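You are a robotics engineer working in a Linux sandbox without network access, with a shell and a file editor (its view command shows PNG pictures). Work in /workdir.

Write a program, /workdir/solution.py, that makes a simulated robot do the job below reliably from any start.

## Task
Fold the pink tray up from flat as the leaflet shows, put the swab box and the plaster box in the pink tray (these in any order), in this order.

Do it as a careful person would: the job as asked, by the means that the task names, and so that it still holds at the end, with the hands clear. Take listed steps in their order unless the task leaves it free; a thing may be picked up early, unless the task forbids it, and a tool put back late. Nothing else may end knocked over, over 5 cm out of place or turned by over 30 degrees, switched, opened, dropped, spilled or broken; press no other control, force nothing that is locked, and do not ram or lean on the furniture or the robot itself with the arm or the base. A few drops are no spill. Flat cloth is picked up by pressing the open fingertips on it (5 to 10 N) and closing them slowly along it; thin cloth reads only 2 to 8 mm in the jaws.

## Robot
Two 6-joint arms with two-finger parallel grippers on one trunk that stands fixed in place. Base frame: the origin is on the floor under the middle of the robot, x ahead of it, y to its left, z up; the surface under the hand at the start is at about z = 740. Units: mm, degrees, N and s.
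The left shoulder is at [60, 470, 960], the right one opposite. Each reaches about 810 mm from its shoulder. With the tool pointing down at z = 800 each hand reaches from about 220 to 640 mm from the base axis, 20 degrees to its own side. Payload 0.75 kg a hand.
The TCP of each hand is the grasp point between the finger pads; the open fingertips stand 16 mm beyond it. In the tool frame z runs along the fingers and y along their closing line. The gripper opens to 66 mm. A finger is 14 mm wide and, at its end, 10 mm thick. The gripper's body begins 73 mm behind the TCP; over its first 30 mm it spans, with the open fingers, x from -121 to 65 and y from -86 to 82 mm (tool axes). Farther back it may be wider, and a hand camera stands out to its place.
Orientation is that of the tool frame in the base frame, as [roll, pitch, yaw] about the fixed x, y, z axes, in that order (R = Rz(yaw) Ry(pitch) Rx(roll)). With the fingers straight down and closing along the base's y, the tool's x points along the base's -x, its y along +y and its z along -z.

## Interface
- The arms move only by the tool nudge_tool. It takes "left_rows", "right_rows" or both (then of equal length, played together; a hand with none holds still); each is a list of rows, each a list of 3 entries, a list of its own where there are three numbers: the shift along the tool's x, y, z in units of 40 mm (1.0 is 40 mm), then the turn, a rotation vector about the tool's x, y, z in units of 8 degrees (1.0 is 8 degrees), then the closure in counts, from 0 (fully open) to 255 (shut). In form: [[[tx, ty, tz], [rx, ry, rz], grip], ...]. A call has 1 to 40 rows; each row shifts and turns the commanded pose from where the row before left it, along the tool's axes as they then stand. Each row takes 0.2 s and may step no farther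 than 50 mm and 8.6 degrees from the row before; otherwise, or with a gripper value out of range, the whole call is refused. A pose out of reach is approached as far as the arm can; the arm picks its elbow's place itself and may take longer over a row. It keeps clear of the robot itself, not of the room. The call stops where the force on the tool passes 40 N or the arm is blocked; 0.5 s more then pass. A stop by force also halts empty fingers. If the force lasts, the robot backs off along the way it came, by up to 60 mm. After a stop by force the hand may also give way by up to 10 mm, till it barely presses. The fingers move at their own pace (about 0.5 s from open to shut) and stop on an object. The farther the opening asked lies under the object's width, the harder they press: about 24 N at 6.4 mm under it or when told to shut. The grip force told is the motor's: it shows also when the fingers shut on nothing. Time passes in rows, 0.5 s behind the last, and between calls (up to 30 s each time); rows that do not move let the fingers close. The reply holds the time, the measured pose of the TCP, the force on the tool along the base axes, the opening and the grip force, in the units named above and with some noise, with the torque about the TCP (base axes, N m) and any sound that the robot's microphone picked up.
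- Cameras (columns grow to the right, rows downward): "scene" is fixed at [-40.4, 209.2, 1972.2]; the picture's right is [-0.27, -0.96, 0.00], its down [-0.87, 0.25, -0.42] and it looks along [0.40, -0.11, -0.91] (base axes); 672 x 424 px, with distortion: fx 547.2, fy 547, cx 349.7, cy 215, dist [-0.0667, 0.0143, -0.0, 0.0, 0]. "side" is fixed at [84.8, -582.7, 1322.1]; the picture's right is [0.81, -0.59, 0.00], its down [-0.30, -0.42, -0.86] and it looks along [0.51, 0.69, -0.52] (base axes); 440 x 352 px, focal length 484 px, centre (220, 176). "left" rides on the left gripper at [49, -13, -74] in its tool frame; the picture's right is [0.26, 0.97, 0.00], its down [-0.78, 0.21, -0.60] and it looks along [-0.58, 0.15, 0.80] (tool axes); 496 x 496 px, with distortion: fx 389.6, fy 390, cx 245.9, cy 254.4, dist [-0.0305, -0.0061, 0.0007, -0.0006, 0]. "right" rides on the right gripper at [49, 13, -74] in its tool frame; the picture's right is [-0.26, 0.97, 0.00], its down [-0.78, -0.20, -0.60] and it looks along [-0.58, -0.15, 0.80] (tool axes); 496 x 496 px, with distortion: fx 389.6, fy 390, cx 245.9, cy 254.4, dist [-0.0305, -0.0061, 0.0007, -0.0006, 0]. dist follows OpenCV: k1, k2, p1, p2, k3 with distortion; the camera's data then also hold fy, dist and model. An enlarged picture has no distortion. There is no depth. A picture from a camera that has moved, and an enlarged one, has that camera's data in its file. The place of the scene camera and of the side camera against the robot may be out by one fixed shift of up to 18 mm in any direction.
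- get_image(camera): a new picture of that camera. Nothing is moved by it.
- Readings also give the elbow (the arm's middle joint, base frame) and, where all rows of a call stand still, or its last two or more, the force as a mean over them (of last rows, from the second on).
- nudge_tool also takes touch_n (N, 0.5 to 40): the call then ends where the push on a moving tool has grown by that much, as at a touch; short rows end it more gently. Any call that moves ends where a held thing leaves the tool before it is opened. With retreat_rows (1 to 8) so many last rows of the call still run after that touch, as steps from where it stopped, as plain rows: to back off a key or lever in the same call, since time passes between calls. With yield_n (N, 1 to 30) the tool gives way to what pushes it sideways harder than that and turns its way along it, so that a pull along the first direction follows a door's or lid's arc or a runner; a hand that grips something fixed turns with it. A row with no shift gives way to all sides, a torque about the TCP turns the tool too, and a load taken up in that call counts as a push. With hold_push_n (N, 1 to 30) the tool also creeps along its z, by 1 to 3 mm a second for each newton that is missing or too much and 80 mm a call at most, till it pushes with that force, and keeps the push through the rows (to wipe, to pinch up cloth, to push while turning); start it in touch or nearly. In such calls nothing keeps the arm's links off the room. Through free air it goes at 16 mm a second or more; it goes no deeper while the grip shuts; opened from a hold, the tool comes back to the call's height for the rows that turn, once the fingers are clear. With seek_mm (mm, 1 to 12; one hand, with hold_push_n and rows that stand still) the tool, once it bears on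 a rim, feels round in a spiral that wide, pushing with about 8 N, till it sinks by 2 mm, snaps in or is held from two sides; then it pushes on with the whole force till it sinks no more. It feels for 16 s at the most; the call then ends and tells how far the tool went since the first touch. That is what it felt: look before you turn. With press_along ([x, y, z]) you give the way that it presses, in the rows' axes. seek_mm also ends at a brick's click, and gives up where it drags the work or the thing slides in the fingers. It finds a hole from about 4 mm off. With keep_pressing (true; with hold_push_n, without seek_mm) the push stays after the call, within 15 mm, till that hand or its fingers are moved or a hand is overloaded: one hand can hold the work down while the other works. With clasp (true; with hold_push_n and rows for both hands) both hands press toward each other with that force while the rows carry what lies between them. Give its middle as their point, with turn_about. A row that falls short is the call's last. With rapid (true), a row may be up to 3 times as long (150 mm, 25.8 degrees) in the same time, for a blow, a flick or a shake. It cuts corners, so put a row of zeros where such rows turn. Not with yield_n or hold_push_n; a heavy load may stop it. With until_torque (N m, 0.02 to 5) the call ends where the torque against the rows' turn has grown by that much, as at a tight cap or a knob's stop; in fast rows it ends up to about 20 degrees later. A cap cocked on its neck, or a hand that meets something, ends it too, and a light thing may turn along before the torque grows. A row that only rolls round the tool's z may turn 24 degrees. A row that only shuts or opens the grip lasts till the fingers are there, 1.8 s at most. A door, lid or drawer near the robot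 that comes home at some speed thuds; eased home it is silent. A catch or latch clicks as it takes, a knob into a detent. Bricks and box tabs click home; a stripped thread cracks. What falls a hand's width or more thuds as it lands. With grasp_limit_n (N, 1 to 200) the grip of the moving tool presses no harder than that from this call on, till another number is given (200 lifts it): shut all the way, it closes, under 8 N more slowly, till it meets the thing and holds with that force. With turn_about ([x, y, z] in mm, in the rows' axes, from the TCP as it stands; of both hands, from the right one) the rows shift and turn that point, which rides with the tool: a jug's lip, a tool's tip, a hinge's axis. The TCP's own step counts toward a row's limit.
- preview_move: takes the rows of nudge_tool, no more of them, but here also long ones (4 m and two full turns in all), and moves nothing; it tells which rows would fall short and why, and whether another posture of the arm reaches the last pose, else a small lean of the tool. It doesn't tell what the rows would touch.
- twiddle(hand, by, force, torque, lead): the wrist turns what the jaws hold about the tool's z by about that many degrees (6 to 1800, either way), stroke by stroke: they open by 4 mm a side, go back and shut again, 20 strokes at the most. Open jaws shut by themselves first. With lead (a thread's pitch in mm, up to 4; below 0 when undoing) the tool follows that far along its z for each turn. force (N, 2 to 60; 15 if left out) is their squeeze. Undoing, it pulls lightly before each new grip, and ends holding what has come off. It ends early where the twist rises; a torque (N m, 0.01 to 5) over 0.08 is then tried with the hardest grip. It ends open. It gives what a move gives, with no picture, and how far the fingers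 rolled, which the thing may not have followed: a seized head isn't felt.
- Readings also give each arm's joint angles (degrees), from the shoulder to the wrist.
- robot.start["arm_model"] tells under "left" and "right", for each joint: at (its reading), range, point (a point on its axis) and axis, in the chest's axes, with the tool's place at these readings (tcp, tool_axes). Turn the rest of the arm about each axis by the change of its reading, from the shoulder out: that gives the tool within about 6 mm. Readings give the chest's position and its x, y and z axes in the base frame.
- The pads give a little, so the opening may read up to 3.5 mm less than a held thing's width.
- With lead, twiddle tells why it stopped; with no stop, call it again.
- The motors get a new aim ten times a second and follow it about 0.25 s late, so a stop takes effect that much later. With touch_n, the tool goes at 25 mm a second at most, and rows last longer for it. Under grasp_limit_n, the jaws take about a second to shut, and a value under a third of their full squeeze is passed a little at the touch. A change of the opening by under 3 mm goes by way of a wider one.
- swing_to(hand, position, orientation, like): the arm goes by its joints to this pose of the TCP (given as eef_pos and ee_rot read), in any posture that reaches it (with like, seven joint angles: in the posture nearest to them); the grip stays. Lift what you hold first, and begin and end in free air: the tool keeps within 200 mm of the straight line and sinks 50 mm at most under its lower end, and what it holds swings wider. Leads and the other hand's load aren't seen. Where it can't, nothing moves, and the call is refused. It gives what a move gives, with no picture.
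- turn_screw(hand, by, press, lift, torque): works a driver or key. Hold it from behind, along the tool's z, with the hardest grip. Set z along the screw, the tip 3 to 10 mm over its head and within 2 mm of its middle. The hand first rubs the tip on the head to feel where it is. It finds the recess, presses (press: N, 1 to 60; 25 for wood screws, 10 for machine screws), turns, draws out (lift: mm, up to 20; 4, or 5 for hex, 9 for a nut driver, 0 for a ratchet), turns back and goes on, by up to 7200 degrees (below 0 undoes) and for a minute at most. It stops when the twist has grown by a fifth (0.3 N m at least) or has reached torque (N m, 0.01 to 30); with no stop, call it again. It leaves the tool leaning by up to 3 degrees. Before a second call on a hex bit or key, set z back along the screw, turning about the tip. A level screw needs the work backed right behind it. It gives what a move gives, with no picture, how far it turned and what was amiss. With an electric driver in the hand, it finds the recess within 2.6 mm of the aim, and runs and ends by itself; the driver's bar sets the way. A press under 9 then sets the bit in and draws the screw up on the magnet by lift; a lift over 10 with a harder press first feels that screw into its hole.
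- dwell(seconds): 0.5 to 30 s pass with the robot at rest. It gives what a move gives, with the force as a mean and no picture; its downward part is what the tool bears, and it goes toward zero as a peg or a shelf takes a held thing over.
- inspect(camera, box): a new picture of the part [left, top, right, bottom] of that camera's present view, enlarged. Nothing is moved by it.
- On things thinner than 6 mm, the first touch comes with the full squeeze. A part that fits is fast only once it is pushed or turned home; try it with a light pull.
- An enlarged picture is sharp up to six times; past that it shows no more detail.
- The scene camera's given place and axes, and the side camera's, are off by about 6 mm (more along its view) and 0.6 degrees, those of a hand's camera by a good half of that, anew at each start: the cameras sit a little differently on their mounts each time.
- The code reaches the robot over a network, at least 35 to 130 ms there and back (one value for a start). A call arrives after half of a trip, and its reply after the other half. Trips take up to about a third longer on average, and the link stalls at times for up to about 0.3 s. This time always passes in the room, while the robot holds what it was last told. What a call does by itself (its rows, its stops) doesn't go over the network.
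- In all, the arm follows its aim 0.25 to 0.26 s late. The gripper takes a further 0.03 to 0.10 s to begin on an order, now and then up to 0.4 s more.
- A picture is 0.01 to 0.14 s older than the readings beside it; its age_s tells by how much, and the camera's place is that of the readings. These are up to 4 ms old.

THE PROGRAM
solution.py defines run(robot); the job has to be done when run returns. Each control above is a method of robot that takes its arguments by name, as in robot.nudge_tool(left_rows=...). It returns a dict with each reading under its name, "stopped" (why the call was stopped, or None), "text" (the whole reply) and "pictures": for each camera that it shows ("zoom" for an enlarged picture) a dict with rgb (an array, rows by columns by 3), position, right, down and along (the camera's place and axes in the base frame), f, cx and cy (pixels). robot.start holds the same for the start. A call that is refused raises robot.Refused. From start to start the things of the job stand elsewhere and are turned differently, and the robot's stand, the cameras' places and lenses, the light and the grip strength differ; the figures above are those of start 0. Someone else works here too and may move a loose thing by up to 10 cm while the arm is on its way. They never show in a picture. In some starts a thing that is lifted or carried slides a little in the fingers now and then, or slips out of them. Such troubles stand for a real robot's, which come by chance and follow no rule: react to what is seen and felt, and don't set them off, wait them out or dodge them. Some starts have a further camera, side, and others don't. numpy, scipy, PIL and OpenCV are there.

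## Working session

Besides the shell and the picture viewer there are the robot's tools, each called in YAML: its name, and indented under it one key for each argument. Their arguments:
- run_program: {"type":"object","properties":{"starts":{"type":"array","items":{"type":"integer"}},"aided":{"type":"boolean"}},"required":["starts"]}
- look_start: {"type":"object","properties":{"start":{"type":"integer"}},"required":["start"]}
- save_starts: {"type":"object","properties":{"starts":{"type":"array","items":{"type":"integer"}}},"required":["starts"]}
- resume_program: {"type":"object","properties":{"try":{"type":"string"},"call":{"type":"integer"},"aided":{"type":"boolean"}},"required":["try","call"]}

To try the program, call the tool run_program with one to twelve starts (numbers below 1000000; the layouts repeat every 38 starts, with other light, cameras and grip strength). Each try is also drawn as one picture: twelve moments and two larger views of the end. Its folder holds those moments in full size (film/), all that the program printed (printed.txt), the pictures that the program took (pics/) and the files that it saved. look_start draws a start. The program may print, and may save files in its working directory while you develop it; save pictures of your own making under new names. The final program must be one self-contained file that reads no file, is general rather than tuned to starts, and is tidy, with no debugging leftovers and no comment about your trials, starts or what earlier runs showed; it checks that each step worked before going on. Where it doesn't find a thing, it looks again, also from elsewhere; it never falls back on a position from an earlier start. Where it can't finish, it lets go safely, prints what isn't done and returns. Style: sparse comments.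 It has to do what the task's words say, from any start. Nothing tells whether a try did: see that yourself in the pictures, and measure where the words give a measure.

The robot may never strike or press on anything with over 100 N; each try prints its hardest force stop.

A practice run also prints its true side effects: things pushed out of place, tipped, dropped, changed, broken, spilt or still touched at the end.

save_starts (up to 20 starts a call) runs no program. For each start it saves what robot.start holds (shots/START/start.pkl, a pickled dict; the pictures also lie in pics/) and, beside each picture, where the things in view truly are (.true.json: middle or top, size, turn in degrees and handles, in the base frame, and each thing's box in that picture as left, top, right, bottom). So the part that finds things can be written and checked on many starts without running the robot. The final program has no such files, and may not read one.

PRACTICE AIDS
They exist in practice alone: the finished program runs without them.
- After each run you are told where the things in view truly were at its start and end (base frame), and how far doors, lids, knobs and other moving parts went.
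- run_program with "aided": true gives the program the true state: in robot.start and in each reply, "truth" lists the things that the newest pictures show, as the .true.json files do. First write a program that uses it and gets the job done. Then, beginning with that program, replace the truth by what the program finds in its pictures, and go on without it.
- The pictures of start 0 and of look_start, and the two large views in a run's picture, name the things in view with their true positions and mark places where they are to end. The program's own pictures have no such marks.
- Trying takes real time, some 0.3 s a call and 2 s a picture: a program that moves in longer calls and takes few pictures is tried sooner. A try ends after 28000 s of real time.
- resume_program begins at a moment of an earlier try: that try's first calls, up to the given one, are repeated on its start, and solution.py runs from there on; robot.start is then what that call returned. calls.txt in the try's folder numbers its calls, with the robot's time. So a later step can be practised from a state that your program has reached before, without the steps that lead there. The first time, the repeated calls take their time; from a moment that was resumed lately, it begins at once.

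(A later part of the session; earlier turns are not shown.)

```bash
cd /workdir && ls && wc src/*.py && cat src/a_core.py
```

```text
__pycache__
cal.py
core.py
dev.py
full_aided.py
job.py
lib0.py
mot.py
pics
prog.py
runs
see.py
shots
solution.py
spy.py
src
start0
state
tools
view
vis0.py
  303  1604 12804 src/a_core.py
  447  2642 21779 src/b_see.py
  667  3729 31902 src/c_work.py
 1417  7975 66485 total
"""Folds the pink tray from its flat blank and packs the two boxes into it."""
import itertools
import re

import cv2
import numpy as np
from scipy import ndimage
from scipy.spatial.transform import Rotation

TABLE = 740.
X, Y, Z = np.eye(3)
TCP, TIP = 0 * Z, 16 * Z
SIGNS = (-1, 1)


class Trouble(Exception):
    """A step cannot go on."""


class OutOfReach(Trouble):
    pass


def turn(degrees):
    return Rotation.from_rotvec(np.radians(degrees)).as_matrix()


def turn_of(matrix):
    return np.degrees(Rotation.from_matrix(matrix).as_rotvec())


def sin(degrees):
    return np.sin(np.radians(degrees))


def cos(degrees):
    return np.cos(np.radians(degrees))


def about_y(a):
    return np.array([[cos(a), 0, sin(a)], [0, 1, 0], [-sin(a), 0, cos(a)]])


def about_z(a):
    return np.array([[cos(a), -sin(a), 0], [sin(a), cos(a), 0], [0, 0, 1]])


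def unit(vector):
    return vector / np.linalg.norm(vector)


class Frame:
    """A place on the table with axes u and v. Side -1 mirrors u, so that one stroke serves both arms."""

    def __init__(self, pose, side=1):
        self.pose, self.side = np.array(pose[:3], float), side
        self.origin = np.array([pose[0], pose[1], TABLE])
        self.axes = about_z(pose[2]) * [side, 1, 1]

    def __call__(self, *point):
        return self.world(np.array(point, float))

    def world(self, points):
        return self.origin + points @ self.axes.T

    def local(self, points):
        return (points - self.origin) @ self.axes

    def tool(self, heading, lean_u=0, lean_v=0):
        """Fingers down, camera side toward heading, wrist leaning by so many degrees."""
        return self.axes @ turn([-lean_v, lean_u, 0]) @ about_z(heading) * [1, -self.side, -1]


def corner(tool, toward=-Z):
    """The corner or edge of the shut fingertips that lies farthest toward a direction."""
    return TIP + np.clip(toward @ tool * 30, -1, 1) * [6.5, 8.5, 0]


# ---------------------------------------------------------------- arms

UPPER_ARM, FOREARM, HAND = np.array([59.5, 0, 300]), 300., 199.8
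LOWEST = np.array([-170, -100, 16, -150, 6, -171])
HIGHEST = np.array([170, 67, 172, 150, 122, 171])
GIVE = np.array([.34, .16, .16, .9, .29, 1.8])
PLAY = np.array([.08, .85, .2, .2, .25, .2])
DRAG = np.array([.07, .16, .2, .08, .12, .05])
HAND_BODY = np.array([(x, y, -78) for x in range(-130, 81, 15) for y in range(-90, 91, 15) if min(abs(x), abs(y)) < 36])


def chain(q):
    """Joint places and axes, TCP and tool axes, all from the shoulder."""
    waist = about_z(q[0])
    upper = waist @ about_y(q[1])
    fore = upper @ about_y(q[2])
    rolled = fore @ about_z(q[3])
    tool = rolled @ about_y(q[4]) @ about_z(q[5])
    elbow = upper @ UPPER_ARM
    wrist = elbow + FOREARM * fore[:, 2]
    places = np.array([0 * Z, 0 * Z, elbow, elbow, wrist, wrist])
    axes = np.array([Z, waist[:, 1], waist[:, 1], fore[:, 2], rolled[:, 1], tool[:, 2]])
    return places, axes, wrist + HAND * tool[:, 2], tool


def joints_for(tcp, tool):
    wrist = tcp - HAND * tool[:, 2]
    upper = np.linalg.norm(UPPER_ARM)
    bend = (wrist @ wrist - upper ** 2 - FOREARM ** 2) / (2 * upper * FOREARM)
    bend = np.degrees(np.arccos(np.clip(bend, -1, 1)))
    waist, slope, inner, crank = np.degrees(np.arctan2(
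        [wrist[1], np.hypot(*wrist[:2]), FOREARM * sin(bend), UPPER_ARM[0]],
        [wrist[0], wrist[2], upper + FOREARM * cos(bend), UPPER_ARM[2]]))
    m = (about_z(waist) @ about_y(slope - inner + bend)).T @ tool
    hand = np.arctan2([m[1, 2], np.hypot(m[0, 2], m[1, 2]), m[2, 1]], [m[0, 2], m[2, 2], -m[2, 0]])
    return np.r_[waist, slope - inner - crank, bend + crank, np.degrees(hand)]


def torques(q, force, torque=np.zeros(3)):
    places, axes, tcp, _ = chain(q)
    return np.cross(axes, tcp - places) @ force / 1000 + axes @ torque


def weight_torques(q):
    places, axes, _, tool = chain(q)
    masses = ((8, places[2] / 2, 1), (7.5, (places[2] + places[4]) / 2, 2), (10, places[4] + 110 * tool[:, 2], 4))
    arms = sum(n * (np.arange(6) <= last)[:, None] * (middle - places) for n, middle, last in masses)
    return (axes * np.cross(arms, -Z)).sum(1) / 1000


class Arm:
    """Plans in true coordinates and offsets joint errors, play and softness in its commands."""

    def __init__(self, name, reply):
        self.name = name
        self.side = -1 if name == 'left' else 1
        self.shoulder = np.array(reply['chest position']) + [60, -470 * self.side, 0]
        self.gaze = np.array(reply['pictures'][name]['along'])
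        self.errors = np.zeros(21)
        self.play, self.slack, self.plan = PLAY.copy(), np.zeros(6), []
        self.pin, self.woods = None, []
        self.read(reply)
        self.gaze = self.gaze @ self.read_pose[1]
        self.command = self.sent = self.aim = self.q
        self.bend = np.zeros(6)
        self.opening, self.push = self.told = self.width, np.zeros(3)

    def read(self, reply):
        get = lambda key: np.array(reply[f'{self.name}_{key}'], float)
        self.read_pose = get('eef_pos'), Rotation.from_euler('xyz', get('ee_rot'), degrees=True).as_matrix()
        self.q = joints_for(self.read_pose[0] - self.shoulder, self.read_pose[1])
        self.force, self.torque, self.width = get('contact_force'), get('ft_torque'), float(get('width'))

    def pose(self, q=None, errors=None):
        q = self.q if q is None else q
        e = self.errors if errors is None else errors
        tcp, tool = chain(q + e[:6] + e[6:12] * weight_torques(q))[2:]
        return self.shoulder + e[12:15] + tcp, tool

    def point(self, at=TIP, q=None):
        tcp, tool = self.pose(q)
        return tcp + tool @ at

    def solve(self, point, tool, at=TIP, give=22):
        """Joint angles; where the arm is too short the wrist leans up to give degrees toward the shoulder."""
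        e = self.errors
        axis = unit(np.cross(point - self.shoulder, Z))
        for lean in np.arange(0, give + .1, .25):
            leaning = turn(lean * axis) @ tool
            q = joints_for(point - leaning @ at - self.shoulder - e[12:15], leaning)
            q = q - e[:6] - e[6:12] * weight_torques(q)
            if q[1] < HIGHEST[1] - 2 and q[2] > LOWEST[2] + 5:
                break
        return q

    def outline(self, point, tool):
        """Points that stand for the gripper and the forearm."""
        places, _, tcp, tool = chain(self.solve(point, tool))
        links = np.linspace(tcp, places[4], 8), np.linspace(places[4], places[2], 8)
        return self.shoulder + np.concatenate([tcp + HAND_BODY @ tool.T, *links])

    def reaches(self, q, margin=0):
        return bool((q > LOWEST + margin).all() and (q < HIGHEST - margin).all())

    def add(self, q, opening=None, push=None):
        if not self.reaches(q):
            raise OutOfReach(f'the {self.name} hand cannot reach its work')
        self.aim = q
        self.opening = self.opening if opening is None else opening
        self.push = self.push if push is None else np.array(push, float)
        self.plan.append((q, self.opening, self.push))

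    def line(self, point=None, tool=None, at=TIP, opening=None, push=None, step=20, rows=1):
        start, before, opened, pushed = self.point(at, self.aim), self.pose(self.aim)[1], self.opening, self.push
        shift = 0 * start if point is None else point - start
        spin = 0 * start if tool is None else turn_of(before.T @ tool)
        more = 0 * start if push is None else push - pushed
        rows = int(np.ceil(max(rows, np.linalg.norm(shift) / step, np.linalg.norm(spin) / 5, np.linalg.norm(more) / 4)))
        for k in np.arange(1, rows + 1) / rows:
            self.add(self.solve(start + k * shift, before @ turn(k * spin), at),
                     None if opening is None else opened + k * (opening - opened), pushed + k * more)

    def swing(self, point, tool, at=TIP, opening=None):
        """A quick straight move through free air; the hand turns the way its joints allow."""
        start, first, last = self.point(at, self.aim), self.aim, self.solve(point, tool, at)
        change = np.abs(last - first)
        rows = int(np.ceil(max(1, np.linalg.norm(point - start) / 28, change[:3].max() / 4, change.max() / 6)))
        for k in np.arange(1, rows + 1) / rows:
            between = self.pose(first + k * (last - first))[1]
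            self.add(self.solve(start + k * (point - start), between, at), opening, 0 * Z)

    def rise(self, height, step=15):
        point, self.pin = self.point(q=self.aim), None
        if self.push.any():
            point = self.point()
            self.line(point, push=self.push * Z, rows=2)
            self.line(point + Z, push=0 * Z, rows=3)
        if point[2] < TABLE + height:
            self.line(np.r_[point[:2], TABLE + height], step=step)

    def wait(self, rows):
        for _ in range(rows):
            self.add(self.aim)

    def row(self, q, opening, push):
        bend = GIVE * torques(q, push)
        loading = (bend - self.bend) * (np.abs(bend) > np.abs(self.bend))
        self.slack = np.clip(self.slack + (q - self.sent + loading) / (.3 if push.any() else .12), -1, 1)
        self.sent, self.bend, self.told = q, bend, (opening, push)
        command = q + bend + (self.play + DRAG) * self.slack
        place, axes = chain(self.command)[2:]
        while True:
            tcp, tool = chain(command)[2:]
            shift, spin = (tcp - place) @ axes / 40, turn_of(axes.T @ tool) / 8
            if np.linalg.norm(shift) < 1.2 and np.linalg.norm(spin) < 1.05:
                break
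            command = command + .1 * (self.command - command)
        self.command = command
        return [shift.tolist(), spin.tolist(), int(np.clip(round(255 * (1 - opening / 66)), 0, 255))]

    def forget(self):
        """Drops what is planned but not yet sent."""
        self.plan = []
        self.aim, self.opening, self.push = self.sent, *self.told

    def learn(self, cut_short):
        if cut_short:
            self.command = self.sent = self.q
            self.slack, self.bend, self.told = np.zeros(6), np.zeros(6), (self.told[0], np.zeros(3))
            self.forget()
        if cut_short or self.push.any():
            return
        bent = GIVE * torques(self.q, self.force, self.torque)
        miss = (self.q - bent - self.command + self.play * self.slack) / (1 + (bent / .4) ** 2)
        self.command = self.command + .3 * miss
        self.play = np.clip(self.play - .1 * miss * self.slack, 0, 1.5)


class Body:
    def __init__(self, robot):
        self.robot, self.clicks = robot, 0
        self.arms = Arm('left', robot.start), Arm('right', robot.start)

    def on(self, side):
        return self.arms[int(side > 0)]

    def call(self, control, **arguments):
        try:
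            reply = getattr(self.robot, control)(**arguments)
        except self.robot.Refused as refusal:
            raise Trouble(f'{control} was refused ({refusal})')
        self.clicks += sum(line.count('click') for line in reply['text'].splitlines() if line.startswith('heard'))
        return reply

    def move(self, harmless=None, jolts=2, firm=False):
        """Plays both arms' plans together. It goes on after a jolt to a pinning finger or to a firm stroke."""
        busy = [arm for arm in self.arms if arm.plan]
        length = max((len(arm.plan) for arm in busy), default=0)
        plans = {arm: arm.plan + arm.plan[-1:] * (length - len(arm.plan)) for arm in busy}
        for arm in busy:
            arm.plan = []
        for first in range(0, length, 40):
            rows = {f'{arm.name}_rows': [arm.row(*step) for step in plans[arm][first:first + 40]] for arm in busy}
            reply = self.call('nudge_tool', **rows)
            cut_short = reply['stopped'] or ('out of reach' in reply['text'] and 'out of reach')
            for arm in self.arms:
                arm.read(reply)
                if reply['stopped'] or arm in busy:
                    arm.learn(cut_short)
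            if not cut_short:
                continue
            holder = next((arm for arm in self.arms if arm.pin), None)
            if holder and jolts:
                for share in .25, .5, .75, 1:
                    holder.add(holder.pin[0], 0, share * holder.pin[1])
                self.move(jolts=0)
                jolt = re.search(r'row (\d+) \((\w+) hand\): the force', cut_short)
                if jolt and holder not in busy and (firm or jolt[2] == holder.name):
                    for step in plans[busy[0]][first + int(jolt[1]) - 1:]:
                        busy[0].add(*step)
                    return self.move(harmless, jolts - 1, firm and jolt[2] == holder.name)
            if harmless and harmless in cut_short:
                return False
            raise Trouble(f'a move was cut short ({cut_short})')
        return True
```

```bash
cd /workdir && cat src/b_see.py
```

```text
# ---------------------------------------------------------------- shapes

CARD, WALL = 1.6, 47.2
HALF_LENGTH, HALF_WIDTH, EAR_HINGE, INSIDE = 90.8, 61., 88.4, 85.
PANELS = np.array([46.9, 4.8, 46.3])
EAR = np.array([(0, 2.5), (0, 45.6), (32.6, 43.6), (57.5, 30), (57.5, 6.3), (53.6, 2.5)])
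FLAP = [np.array(half + [(r, -v) for r, v in half[::-1]]) for half in (
    [(0, 62.5), (46.9, 62.5)], [(0, 60), (4.8, 59)],
    [(0, 59), (46.3, 55.7), (46.3, 44), (48.3, 42.5), (48.3, 22.5), (46.3, 21)])]
QUARTER = np.array([(0, 108.2), (89, 108.2), (89, 106.6), (121, 104.6), (145.9, 91), (145.9, 67.3), (142, 63.5),
                    (138.7, 63.5), (138.7, 59), (188.8, 55.7), (188.8, 44.5), (190.8, 42.5), (190.8, 22.5),
                    (188.8, 20.5), (188.8, 0)])
SLOT = np.array([(84.8, 19.7), (84.8, 45.4), (88.5, 45.4), (88.5, 19.7), (84.8, 19.7)])
OUTLINE = np.concatenate([np.stack([loop[:-1], loop[1:]], 1) for u in SIGNS for v in SIGNS
                          for loop in ((QUARTER * [u, v])[::u * v], (SLOT * [u, v])[::u * v])])
SQUARE = np.array([(1, 1, 0), (1, -1, 0), (-1, -1, 0), (-1, 1, 0)])

# A tray is x, y, yaw and its hinges; ends are -1 (front) and 1 (back), sides -1 (left) and 1 (right).
WALLS = {-1: 3, 1: 4}
EARS = {(-1, -1): 5, (-1, 1): 6, (1, -1): 7, (1, 1): 8}
FLAPS = {-1: [9, 10, 11], 1: [12, 13, 14]}
LEAST = np.r_[[-np.inf] * 3, 0, 0, [-50] * 4, np.zeros(6)]
FLAP_STATES = [(a, 2 * a, 0) for a in range(0, 22, 2)] + [
    (30, 50, 5), (30, 70, 30), (50, 55, 10), (50, 80, 45), (70, 60, 15), (70, 90, 45), (85, 95, 55), (88, 55, 123),
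    (50, 40, 65), (30, 130, 30), (90, 88, 92)]

# A box is x, y, yaw and its size as it lies.
BOXES = ('swab box', 'plaster box')
FLAT, TIPPED, ON_RIM = (54, 86, 36), [(36, 86, 54), (36, 54, 86)], (54, 86, 72)


def tray_shape(tray):
    """The card's faces and the cut edges that may face up."""
    faces, cuts = [SQUARE * [HALF_LENGTH, HALF_WIDTH, 0]], []
    for end in SIGNS:
        a, foot = tray[WALLS[end]], end * HALF_WIDTH * Y
        up, inward = np.array([0, end * cos(a), sin(a)]), np.array([0, -end * sin(a), cos(a)])
        faces.append(foot + np.array([(-89, 0), (-89, WALL), (89, WALL), (89, 0)]) @ [X, up])
        cuts.append(faces[-1][1:3])
        for side in SIGNS:
            b = tray[EARS[end, side]]
            faces.append(foot + side * EAR_HINGE * X + EAR @ [side * cos(b) * X + sin(b) * inward, up])
            if tray[FLAPS[side]].sum() < 140:
                cuts.append(faces[-1][1:4])
    for side in SIGNS:
        foot = side * HALF_LENGTH * X
        for outline, length, a in zip(FLAP, PANELS, np.cumsum(tray[FLAPS[side]])):
            way = np.array([side * cos(a), 0, sin(a)])
            faces.append(foot + outline @ [way, Y])
            foot = foot + length * way
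    frame = Frame(tray)
    return [[frame.world(points + CARD / 2 * Z) for points in part] for part in (faces, cuts)]


def box_shape(box):
    low = Frame(box).world(SQUARE * box[3:] / 2)
    top = low + box[5] * Z
    return [top] + [np.array([low[i - 1], low[i], top[i], top[i - 1]]) for i in range(4)], []


def footprint(box, margin=0):
    grid = np.array(list(itertools.product(np.linspace(-1, 1, 5), np.linspace(-1, 1, 7), [0])))
    return Frame(box).world(grid * (box[3:] / 2 + margin))


def flap_edge(angles):
    """How far the free edge of a side flap lies out from its foot, and how high."""
    return PANELS @ cos(np.cumsum(angles)), PANELS @ sin(np.cumsum(angles))


# ---------------------------------------------------------------- pictures

WOOD = np.array([.22, -.39], np.float32)
TINTS = {'wood': (0, 0), 'tray': (.11, .43), 'swab box': (-.53, .12), 'plaster box': (.19, -.22),
         'grey': (-.22, .39), 'yellow': (-.08, -.6)}
CELL = 4
MAP = np.stack(np.meshgrid(np.arange(180., 720, CELL), np.arange(-480., 481, CELL), [TABLE], indexing='ij'), 3)[:, :, 0]


def blur(image, sigma):
    return cv2.GaussianBlur(image.astype(np.float32), (0, 0), sigma)


def distance_to(mask):
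    return cv2.distanceTransform(np.uint8(mask == 0), cv2.DIST_L2, 3)


class View:
    """A picture, its camera, and how much each pixel looks like each thing (-1 to 1)."""

    def __init__(self, picture, woods, shift=0):
        f, rgb = picture['f'], picture['rgb']
        self.lens = np.array([[f, 0, picture['cx']], [0, picture.get('fy', f), picture['cy']], [0, 0, 1.]])
        if 'dist' in picture:
            rgb = cv2.undistort(rgb, self.lens, np.array(picture['dist'], float))
        self.place = np.array(picture['position'], float) + shift
        self.axes = Rotation.from_matrix(np.stack([picture[k] for k in ('right', 'down', 'along')], 1)).as_matrix()
        self.scale = f * abs(self.axes[2, 2]) / (self.place[2] - TABLE)
        self.image = blur(rgb, .8) + 3
        tint, light = np.log(self.image[..., ::2] / self.image[..., 1:2]), self.image.mean(2)
        wood, bright = WOOD, 80
        for _ in range(4):
            near = (np.linalg.norm(tint[::4, ::4] - wood, axis=2) < .2) & (light[::4, ::4] > 35)
            if near.sum() > 200:
                wood, bright = np.median(tint[::4, ::4][near], 0), np.median(light[::4, ::4][near])
        woods.append(wood)
        tint, light = tint - np.median(woods, 0), light / bright
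        far = np.array([np.hypot(tint[..., 0] - red, tint[..., 1] - blue) for red, blue in TINTS.values()])
        sure = np.clip(light * 6 - 1.8, 0, 1)
        self.like = {name: sure * np.clip(10 * (np.delete(far, i, 0).min(0) - far[i]), -1, 1)
                     for i, name in enumerate(TINTS)}
        white = (tint[..., 1] > .12) & (tint[..., 0] < -.04) & (light > 1.1)
        gap = cv2.getStructuringElement(cv2.MORPH_ELLIPSE, (2 * int(1.5 + 3 * self.scale) + 1,) * 2)
        for name in BOXES:
            colour = blur(self.like[name], 2 * self.scale) > .6
            self.like[name][white & (distance_to(colour) < 26 * self.scale)] = .4
            self.like[name] = cv2.morphologyEx(self.like[name], cv2.MORPH_CLOSE, gap)
            self.like['tray'][self.like[name] > .35] = 0
        self.strange = (far[0] > .25) | (light < .35)
        grey = rgb.mean(2)
        self.rough = np.minimum(blur(np.abs(blur(grey, .6) - blur(grey, 1.6)), 1.2) / bright / .06, 1)

    def pixels(self, points):
        seen = (points - self.place) @ self.axes @ self.lens.T
        return seen[..., :2] / np.maximum(seen[..., 2:], 1)

    def sample(self, image, points):
        return ndimage.map_coordinates(image, np.moveaxis(self.pixels(points), -1, 0)[::-1], order=0)

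    def on_card(self, pixels):
        rays = np.c_[pixels, np.ones(len(pixels))] @ np.linalg.inv(self.lens).T @ self.axes.T
        return self.place + rays * (TABLE + CARD - self.place[2]) / np.minimum(rays[:, 2:], -1e-3)

    def masks(self, shape):
        faces, cuts = ([np.round(self.pixels(points).clip(-9e3, 9e3) * 16).astype(np.int32) for points in part]
                       for part in shape)
        inside, edges = np.zeros((2, *self.rough.shape), np.uint8)
        for face in faces:
            cv2.fillPoly(inside, [face], 1, shift=4)
        cv2.polylines(edges, cuts, False, 1, shift=4)
        return inside, edges

    def score(self, name, shape):
        inside, edges = self.masks(shape)
        return sum(cv2.mean(image, mask)[0] * cv2.countNonZero(mask) * weight
                   for image, mask, weight in ((self.like[name], inside, 1), (self.rough, edges, 6)))

    def match(self, name, shape):
        """Near 1 where the thing's colour fills a shape and ends with it."""
        away, like = distance_to(self.masks(shape)[0]) / self.scale, self.like[name]
        inside, around = like[away == 0], like[(away > 4) & (away < 20)]
        return (inside.sum() - 2 * (around > .6).sum()) / max(np.abs(inside).sum(), .3 * inside.size, 99)

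    def peaks(self, name, height, width):
        """Where on the table a thing's colour lies thickest, best first."""
        heap = blur(self.sample(self.like[name], MAP + height * Z).clip(0), width / CELL)
        for _ in range(3):
            spot = MAP[np.unravel_index(heap.argmax(), heap.shape)]
            heap[np.linalg.norm(MAP - spot, axis=2) < 4 * width] = 0
            yield spot[:2]

    def rim(self):
        """Pixels where card meets wood, and the outward direction at each."""
        card = ndimage.binary_opening(self.like['tray'] > 0, iterations=2)
        loops = cv2.findContours(np.uint8(card), cv2.RETR_LIST, cv2.CHAIN_APPROX_NONE)[0]
        spots = np.concatenate([np.zeros((0, 2), int)] + [loop[::3, 0] for loop in loops if len(loop) > 25])
        spots = spots[((spots > 6) & (spots < np.array(card.shape[::-1]) - 7)).all(1)]
        out = -np.stack(np.gradient(blur(card, 2))[::-1], 2)[spots[:, 1], spots[:, 0]]
        out /= np.linalg.norm(out, axis=1, keepdims=True) + 1e-9
        steps = np.arange(-6, 6.1, .5)
        across = np.moveaxis(spots[:, None] + steps[:, None] * out[:, None], 2, 0)[::-1]
        wood = ndimage.map_coordinates(np.float32(~self.strange), across, order=0)[:, 16:].mean(1) > .45
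        fall = np.maximum(-np.diff(ndimage.map_coordinates(self.image[..., 2], across, order=1)), 0)
        fall = fall ** 2 * (np.abs(np.arange(24) - 3 - fall[:, 3:-5].argmax(1)[:, None]) <= 3)
        offset = fall @ (steps[:-1] + .25) / (fall.sum(1) + 1e-9)
        return (spots + offset[:, None] * out)[wood], out[wood]


class HandView(View):
    def __init__(self, picture, arm):
        super().__init__(picture, arm.woods)
        tcp, tool = arm.read_pose
        self.arm, self.q, self.mount = arm, arm.q, ((self.place - tcp) @ tool, tool.T @ self.axes)
        self.aim(arm.errors)

    def aim(self, errors):
        tcp, tool = self.arm.pose(self.q, errors)
        self.place, self.axes = tcp + tool @ (self.mount[0] + errors[15:18]), tool @ self.mount[1] @ turn(errors[18:])
        return self


def climb(score, guess, reach, scans=()):
    """The best state near a guess; scans give whole ranges to try as well."""
    best = np.array(guess, float)
    top = score(best)

    def attempt(index, values):
        nonlocal best, top
        for value in values:
            trial = best.copy()
            trial[index] = value
            worth = score(trial)
            if worth > top:
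                best, top = trial, worth

    for shrink in 1, .7, .5, .3, .2, .12, .06:
        for index, values in scans if shrink > .4 else ():
            attempt(index, values)
        for index in np.flatnonzero(reach):
            attempt(index, best[index] + np.array([-1, -.4, .4, 1]) * reach[index] * shrink)
    return best


def fit_box(view, name, guesses):
    """How well the best of some guesses at a box can be made to match, and that box."""
    boxes = [climb(lambda box: view.score(name, box_shape(box)), guess, [12, 12, 8, 0, 0, 0],
                   [(2, guess[2] + np.arange(-84, 90, 12))]) for guess in guesses]
    return max(((view.match(name, box_shape(box)), box) for box in boxes), key=lambda fit: fit[0])


# An arm's errors: joint offsets, sag of the joints, shift of its foot, shift and turn of its camera.
DOUBT = np.r_[[1.5] * 6, 1e-3, .12, .2, .5, .5, 1e-3, 15, 15, 4, 3, 3, 3, .4, .4, .4]


def fit_errors(arm, sights, touches):
    """The errors that bring a hand's views of the flat blank onto its outline, or None."""
    along = OUTLINE[:, 1] - OUTLINE[:, 0]
    lengths = np.linalg.norm(along, axis=1)
    along /= lengths[:, None]
    normals = along @ [[0, 1], [-1, 0]]
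    rims = [view.rim() for view, _ in sights]

    def overlap(errors):
        return sum(view.aim(errors).score('tray', tray_shape(tray)) for view, tray in sights)

    def spots(errors, step=0):
        return np.concatenate([Frame(tray).local(view.aim(errors).on_card(pixels + step * out))[:, :2]
                               for (view, tray), (pixels, out) in zip(sights, rims)])

    def misses(errors):
        heights = [tcp[2] + tool[2] @ corner(tool) - TABLE - CARD for tcp, tool in (arm.pose(q, errors) for q in touches)]
        return np.r_[((spots(errors) - OUTLINE[nearest, 0]) * normals[nearest]).sum(1) / pixel, heights]

    errors = arm.errors
    if sum(len(pixels) for pixels, _ in rims) < 100:
        return None
    if not errors.any():
        errors = climb(overlap, errors, np.r_[np.zeros(5), 3, np.zeros(6), 20, 20, np.zeros(7)])
    for width in 30, 20, 14, 10, 7, 5, 3, 2, 1.5, 1, 1, 1:
        seen = spots(errors)
        out = spots(errors, 1) - seen
        size = np.linalg.norm(out, axis=1) + 1e-9
        gaps = seen[:, None] - OUTLINE[:, 0]
        gaps -= np.clip((gaps * along).sum(2), 0, lengths)[..., None] * along
        gaps = np.linalg.norm(gaps, axis=2) + 200 * (out @ normals.T < .3 * size[:, None])
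        nearest = gaps.argmin(1)
        pixel = np.maximum((out * normals[nearest]).sum(1), .3 * size)
        gaps, miss = gaps.min(1) / pixel, misses(errors)
        slopes = np.stack([(misses(errors + step) - miss) * 1e3 for step in np.diag(DOUBT) * 1e-3], 1)
        trusted = slopes.T * np.r_[1 / (1 + (gaps / width) ** 2) ** 2 / (12 * width ** 2), [2] * len(touches)]
        errors = errors - DOUBT * np.linalg.solve(trusted @ slopes + np.eye(len(DOUBT)), trusted @ miss + errors / DOUBT)
    return errors if (gaps < 2).mean() > .35 and np.abs(errors / DOUBT).max() < 6 else None


# ---------------------------------------------------------------- looking

LEVEL = (0, 0, -90)
CALIBRATION = ((0, -5, 0, 70, -30, 150), (-45, 10, -10, 70, -20, 120), (-90, 25, 0, 90, -20, 130),
               (-135, 15, 15, 60, -50, 130), (-180, 25, 0, 60, -40, 110), (-175, 5, -10, 70, 20, 120),
               (-265, 5, -5, 110, 30, 120))


class Eyes:
    """Keeps the places of the tray and the boxes, in the scene camera's frame, and matches the arms to it."""

    def __init__(self, body):
        self.body, self.shift, self.woods = body, np.zeros(3), []
        self.tray, self.locked, self.boxes = np.zeros(15), [], {}
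        self.sights, self.touches = ({arm: [] for arm in body.arms} for _ in range(2))

    def aside(self, arm):
        level = Frame(LEVEL, arm.side)
        spot = level(400, 285, 170)
        if np.linalg.norm(arm.point(q=arm.aim) - spot) > 40:
            arm.rise(110)
            arm.swing(spot, level.tool(-90, 4))

    def park(self):
        for arm in self.body.arms:
            self.aside(arm)
        self.body.move()

    def scene(self):
        self.whole = View(self.body.call('get_image', camera='scene')['pictures']['scene'], self.woods, self.shift)
        return self.whole

    def zoom(self, points):
        spots, size = self.whole.pixels(points), self.whole.rough.shape[::-1]
        low = np.clip(spots.min(0) - 8, 0, np.subtract(size, 40))
        box = np.r_[low, np.clip(spots.max(0) + 8, low + 40, size)].astype(int).tolist()
        return View(self.body.call('inspect', camera='scene', box=box)['pictures']['zoom'], self.woods, self.shift)

    def glance(self, arm):
        return HandView(self.body.call('get_image', camera=arm.name)['pictures'][arm.name], arm)

    def from_hand(self, arm, point, tool):
        for _ in range(20):
            if arm.reaches(arm.solve(point, tool, give=12), 2):
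                break
            point = point + 15 * unit((arm.shoulder - point) * [1, 1, 0])
        arm.swing(point, tool, opening=66)
        arm.wait(1)
        self.body.move()
        return self.glance(arm)

    def peek(self, arm, target, tool, distance=185):
        """A slanting view of a place."""
        arm.rise(110)
        return self.from_hand(arm, np.maximum(target - distance * tool @ arm.gaze, [300, -999, TABLE + 125]), tool)

    def overviews(self):
        yield self.scene()
        for u, arm in itertools.product((60, 230), self.body.arms):
            level = Frame(LEVEL, arm.side)
            view = self.peek(arm, level(u, 500, 0), level.tool(-75), 280)
            self.park()
            yield view

    def zoom_tray(self):
        ends = np.concatenate([SQUARE * [205, 70, 0], SQUARE * [150, 115, 0], SQUARE * [190, 100, 0] + 50 * Z])
        return self.zoom(Frame(self.tray).world(ends))

    def fit_tray(self, scans=(), slant=None):
        view = self.zoom_tray()
        axes = slant and slant.axes

        def score(state):
            if (state[:15] < LEAST).any():
                return -np.inf
            shape = tray_shape(state)
            if not slant:
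                return view.score('tray', shape)
            slant.axes = axes @ turn([*state[15:], 0])
            return view.score('tray', shape) + slant.score('tray', shape)

        # A hinge that lies flat is freed only by the scan after a stroke on it.
        reach = np.r_[6, 6, 2, 6 * (self.tray[3:] != 0), [.4 * bool(slant)] * 2]
        reach[self.locked] = 0
        for index, _ in scans:
            reach[index] = 6
        start = np.r_[self.tray, 0, 0]
        state = climb(score, start, reach, scans)
        if view.match('tray', tray_shape(state)) < .93:
            shifted = climb(score, start, np.r_[35, 35, 10, np.zeros(14)], scans)
            state = max(state, climb(score, shifted, reach, scans), key=score)
        self.tray = state[:15]
        return view.match('tray', tray_shape(self.tray)) > .65

    def find_tray(self, scans=()):
        for view in self.overviews():
            self.tray[:3] = *next(view.peaks('tray', 0, 60)), -90
            self.tray = climb(lambda tray: view.score('tray', tray_shape(tray)), self.tray,
                              np.r_[40, 40, 20, np.zeros(12)], [(2, np.arange(-174, 0, 8))])
            if self.fit_tray(scans):
                return
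        raise Trouble('the tray cannot be made out')

    def follow_tray(self, scans=(), slant=None):
        self.park()
        before = self.tray.copy()
        if not self.fit_tray(scans, slant):
            self.tray = before.copy()
            self.find_tray(scans)
        if np.abs(self.tray - before)[:2].max() > 12:
            self.fit_tray(scans, slant)

    def flap_in_hand(self, arm, angles):
        """The tray, with the flap that this hand is folding, as the hand's own camera sees it."""
        view, tray, reach = self.glance(arm), self.tray.copy(), np.r_[2, 2, np.zeros(13)]
        tray[FLAPS[arm.side]], reach[FLAPS[arm.side]] = angles, (8, 8, 0)
        return climb(lambda tray: view.score('tray', tray_shape(tray)), tray, reach)

    def gauge(self):
        """The blank's known size tells how far off the scene camera really is."""
        view = self.zoom_tray()
        place, ray = view.place, unit(Frame(self.tray).origin - view.place)

        def score(state):
            view.place = place + state[15] * ray
            return view.score('tray', tray_shape(state))

        state = climb(score, np.r_[self.tray, 0], np.r_[3, 3, 1, np.zeros(12), 20])
        self.tray, self.shift = state[:15], self.shift + state[15] * ray

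    def within(self, points, margin=0):
        return (np.abs(Frame(self.tray).local(points)[:, :2]) - margin < [HALF_LENGTH, HALF_WIDTH]).all(1)

    def survey(self):
        """Finds the boxes, and marks in the scene picture whatever else stands about."""
        missing = list(BOXES)
        for view in self.overviews():
            for name in list(missing):
                _, box = fit_box(view, name, [np.r_[spot, 0, FLAT] for spot in view.peaks(name, 30, 18)])
                near = self.zoom(Frame(box).world(SQUARE * 80 + 20 * Z)) if view is self.whole else view
                match, box = fit_box(near, name, [box])
                if match < .85:
                    tipped = fit_box(near, name, [np.r_[box[:3], size] for size in TIPPED])
                    match, box = tipped if tipped[0] > match + .12 else (match, box)
                if self.locked and 0 < self.within(footprint(box, -8)).mean() < 1:
                    box = fit_box(near, name, [np.r_[box[:3], ON_RIM]])[1]
                if match > .45:
                    self.boxes[name] = box
                    missing.remove(name)
            if not missing:
                break
        else:
            raise Trouble(f'the {missing[0]} cannot be found')
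        known = sum(self.whole.masks(shape)[0] for shape in (tray_shape(self.tray), *map(box_shape, self.boxes.values())))
        others = self.whole.strange & (distance_to(known) > 7 * self.whole.scale)
        not_leaflet = np.maximum(self.whole.like['grey'], self.whole.like['tray']) <= 0
        self.clutter = np.uint8(ndimage.binary_opening(others, np.ones((2, 2))))
        self.things = np.uint8(distance_to(ndimage.binary_opening(others & not_leaflet, np.ones((3, 3)))) < 4)

    def cluttered(self, points):
        return self.whole.sample(self.clutter, points) > 0

    def risk(self, point, tool):
        """Grows with how much of the gripper's body, where it is low, seems to stand over other things."""
        body = point + (HAND_BODY - TIP) @ tool.T
        return 6 * int(self.whole.sample(self.things, body[body[:, 2] < TABLE + 150]).sum())

    def calibrate(self, arm, closely):
        before = self.tray.copy()
        tray, level = Frame(before, arm.side), Frame(LEVEL, arm.side)
        if closely:
            views = [self.from_hand(arm, tray(*stance[3:]), tray.tool(*stance[:3])) for stance in CALIBRATION]
        else:
            views = [self.peek(arm, tray(100, 0, 0), level.tool(*stance), 160)
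                     for stance in ((-20, 0, 0), (-90, 15, -5), (-170, 15, 0))]
        self.follow_tray()
        if np.abs(self.tray - before).max() > 3:
            return False
        sights = self.sights[arm] + [(view, (before + self.tray) / 2) for view in views]
        errors = fit_errors(arm, sights, self.touches[arm])
        if errors is not None:
            arm.errors, self.sights[arm] = errors, sights
        return errors is not None
```

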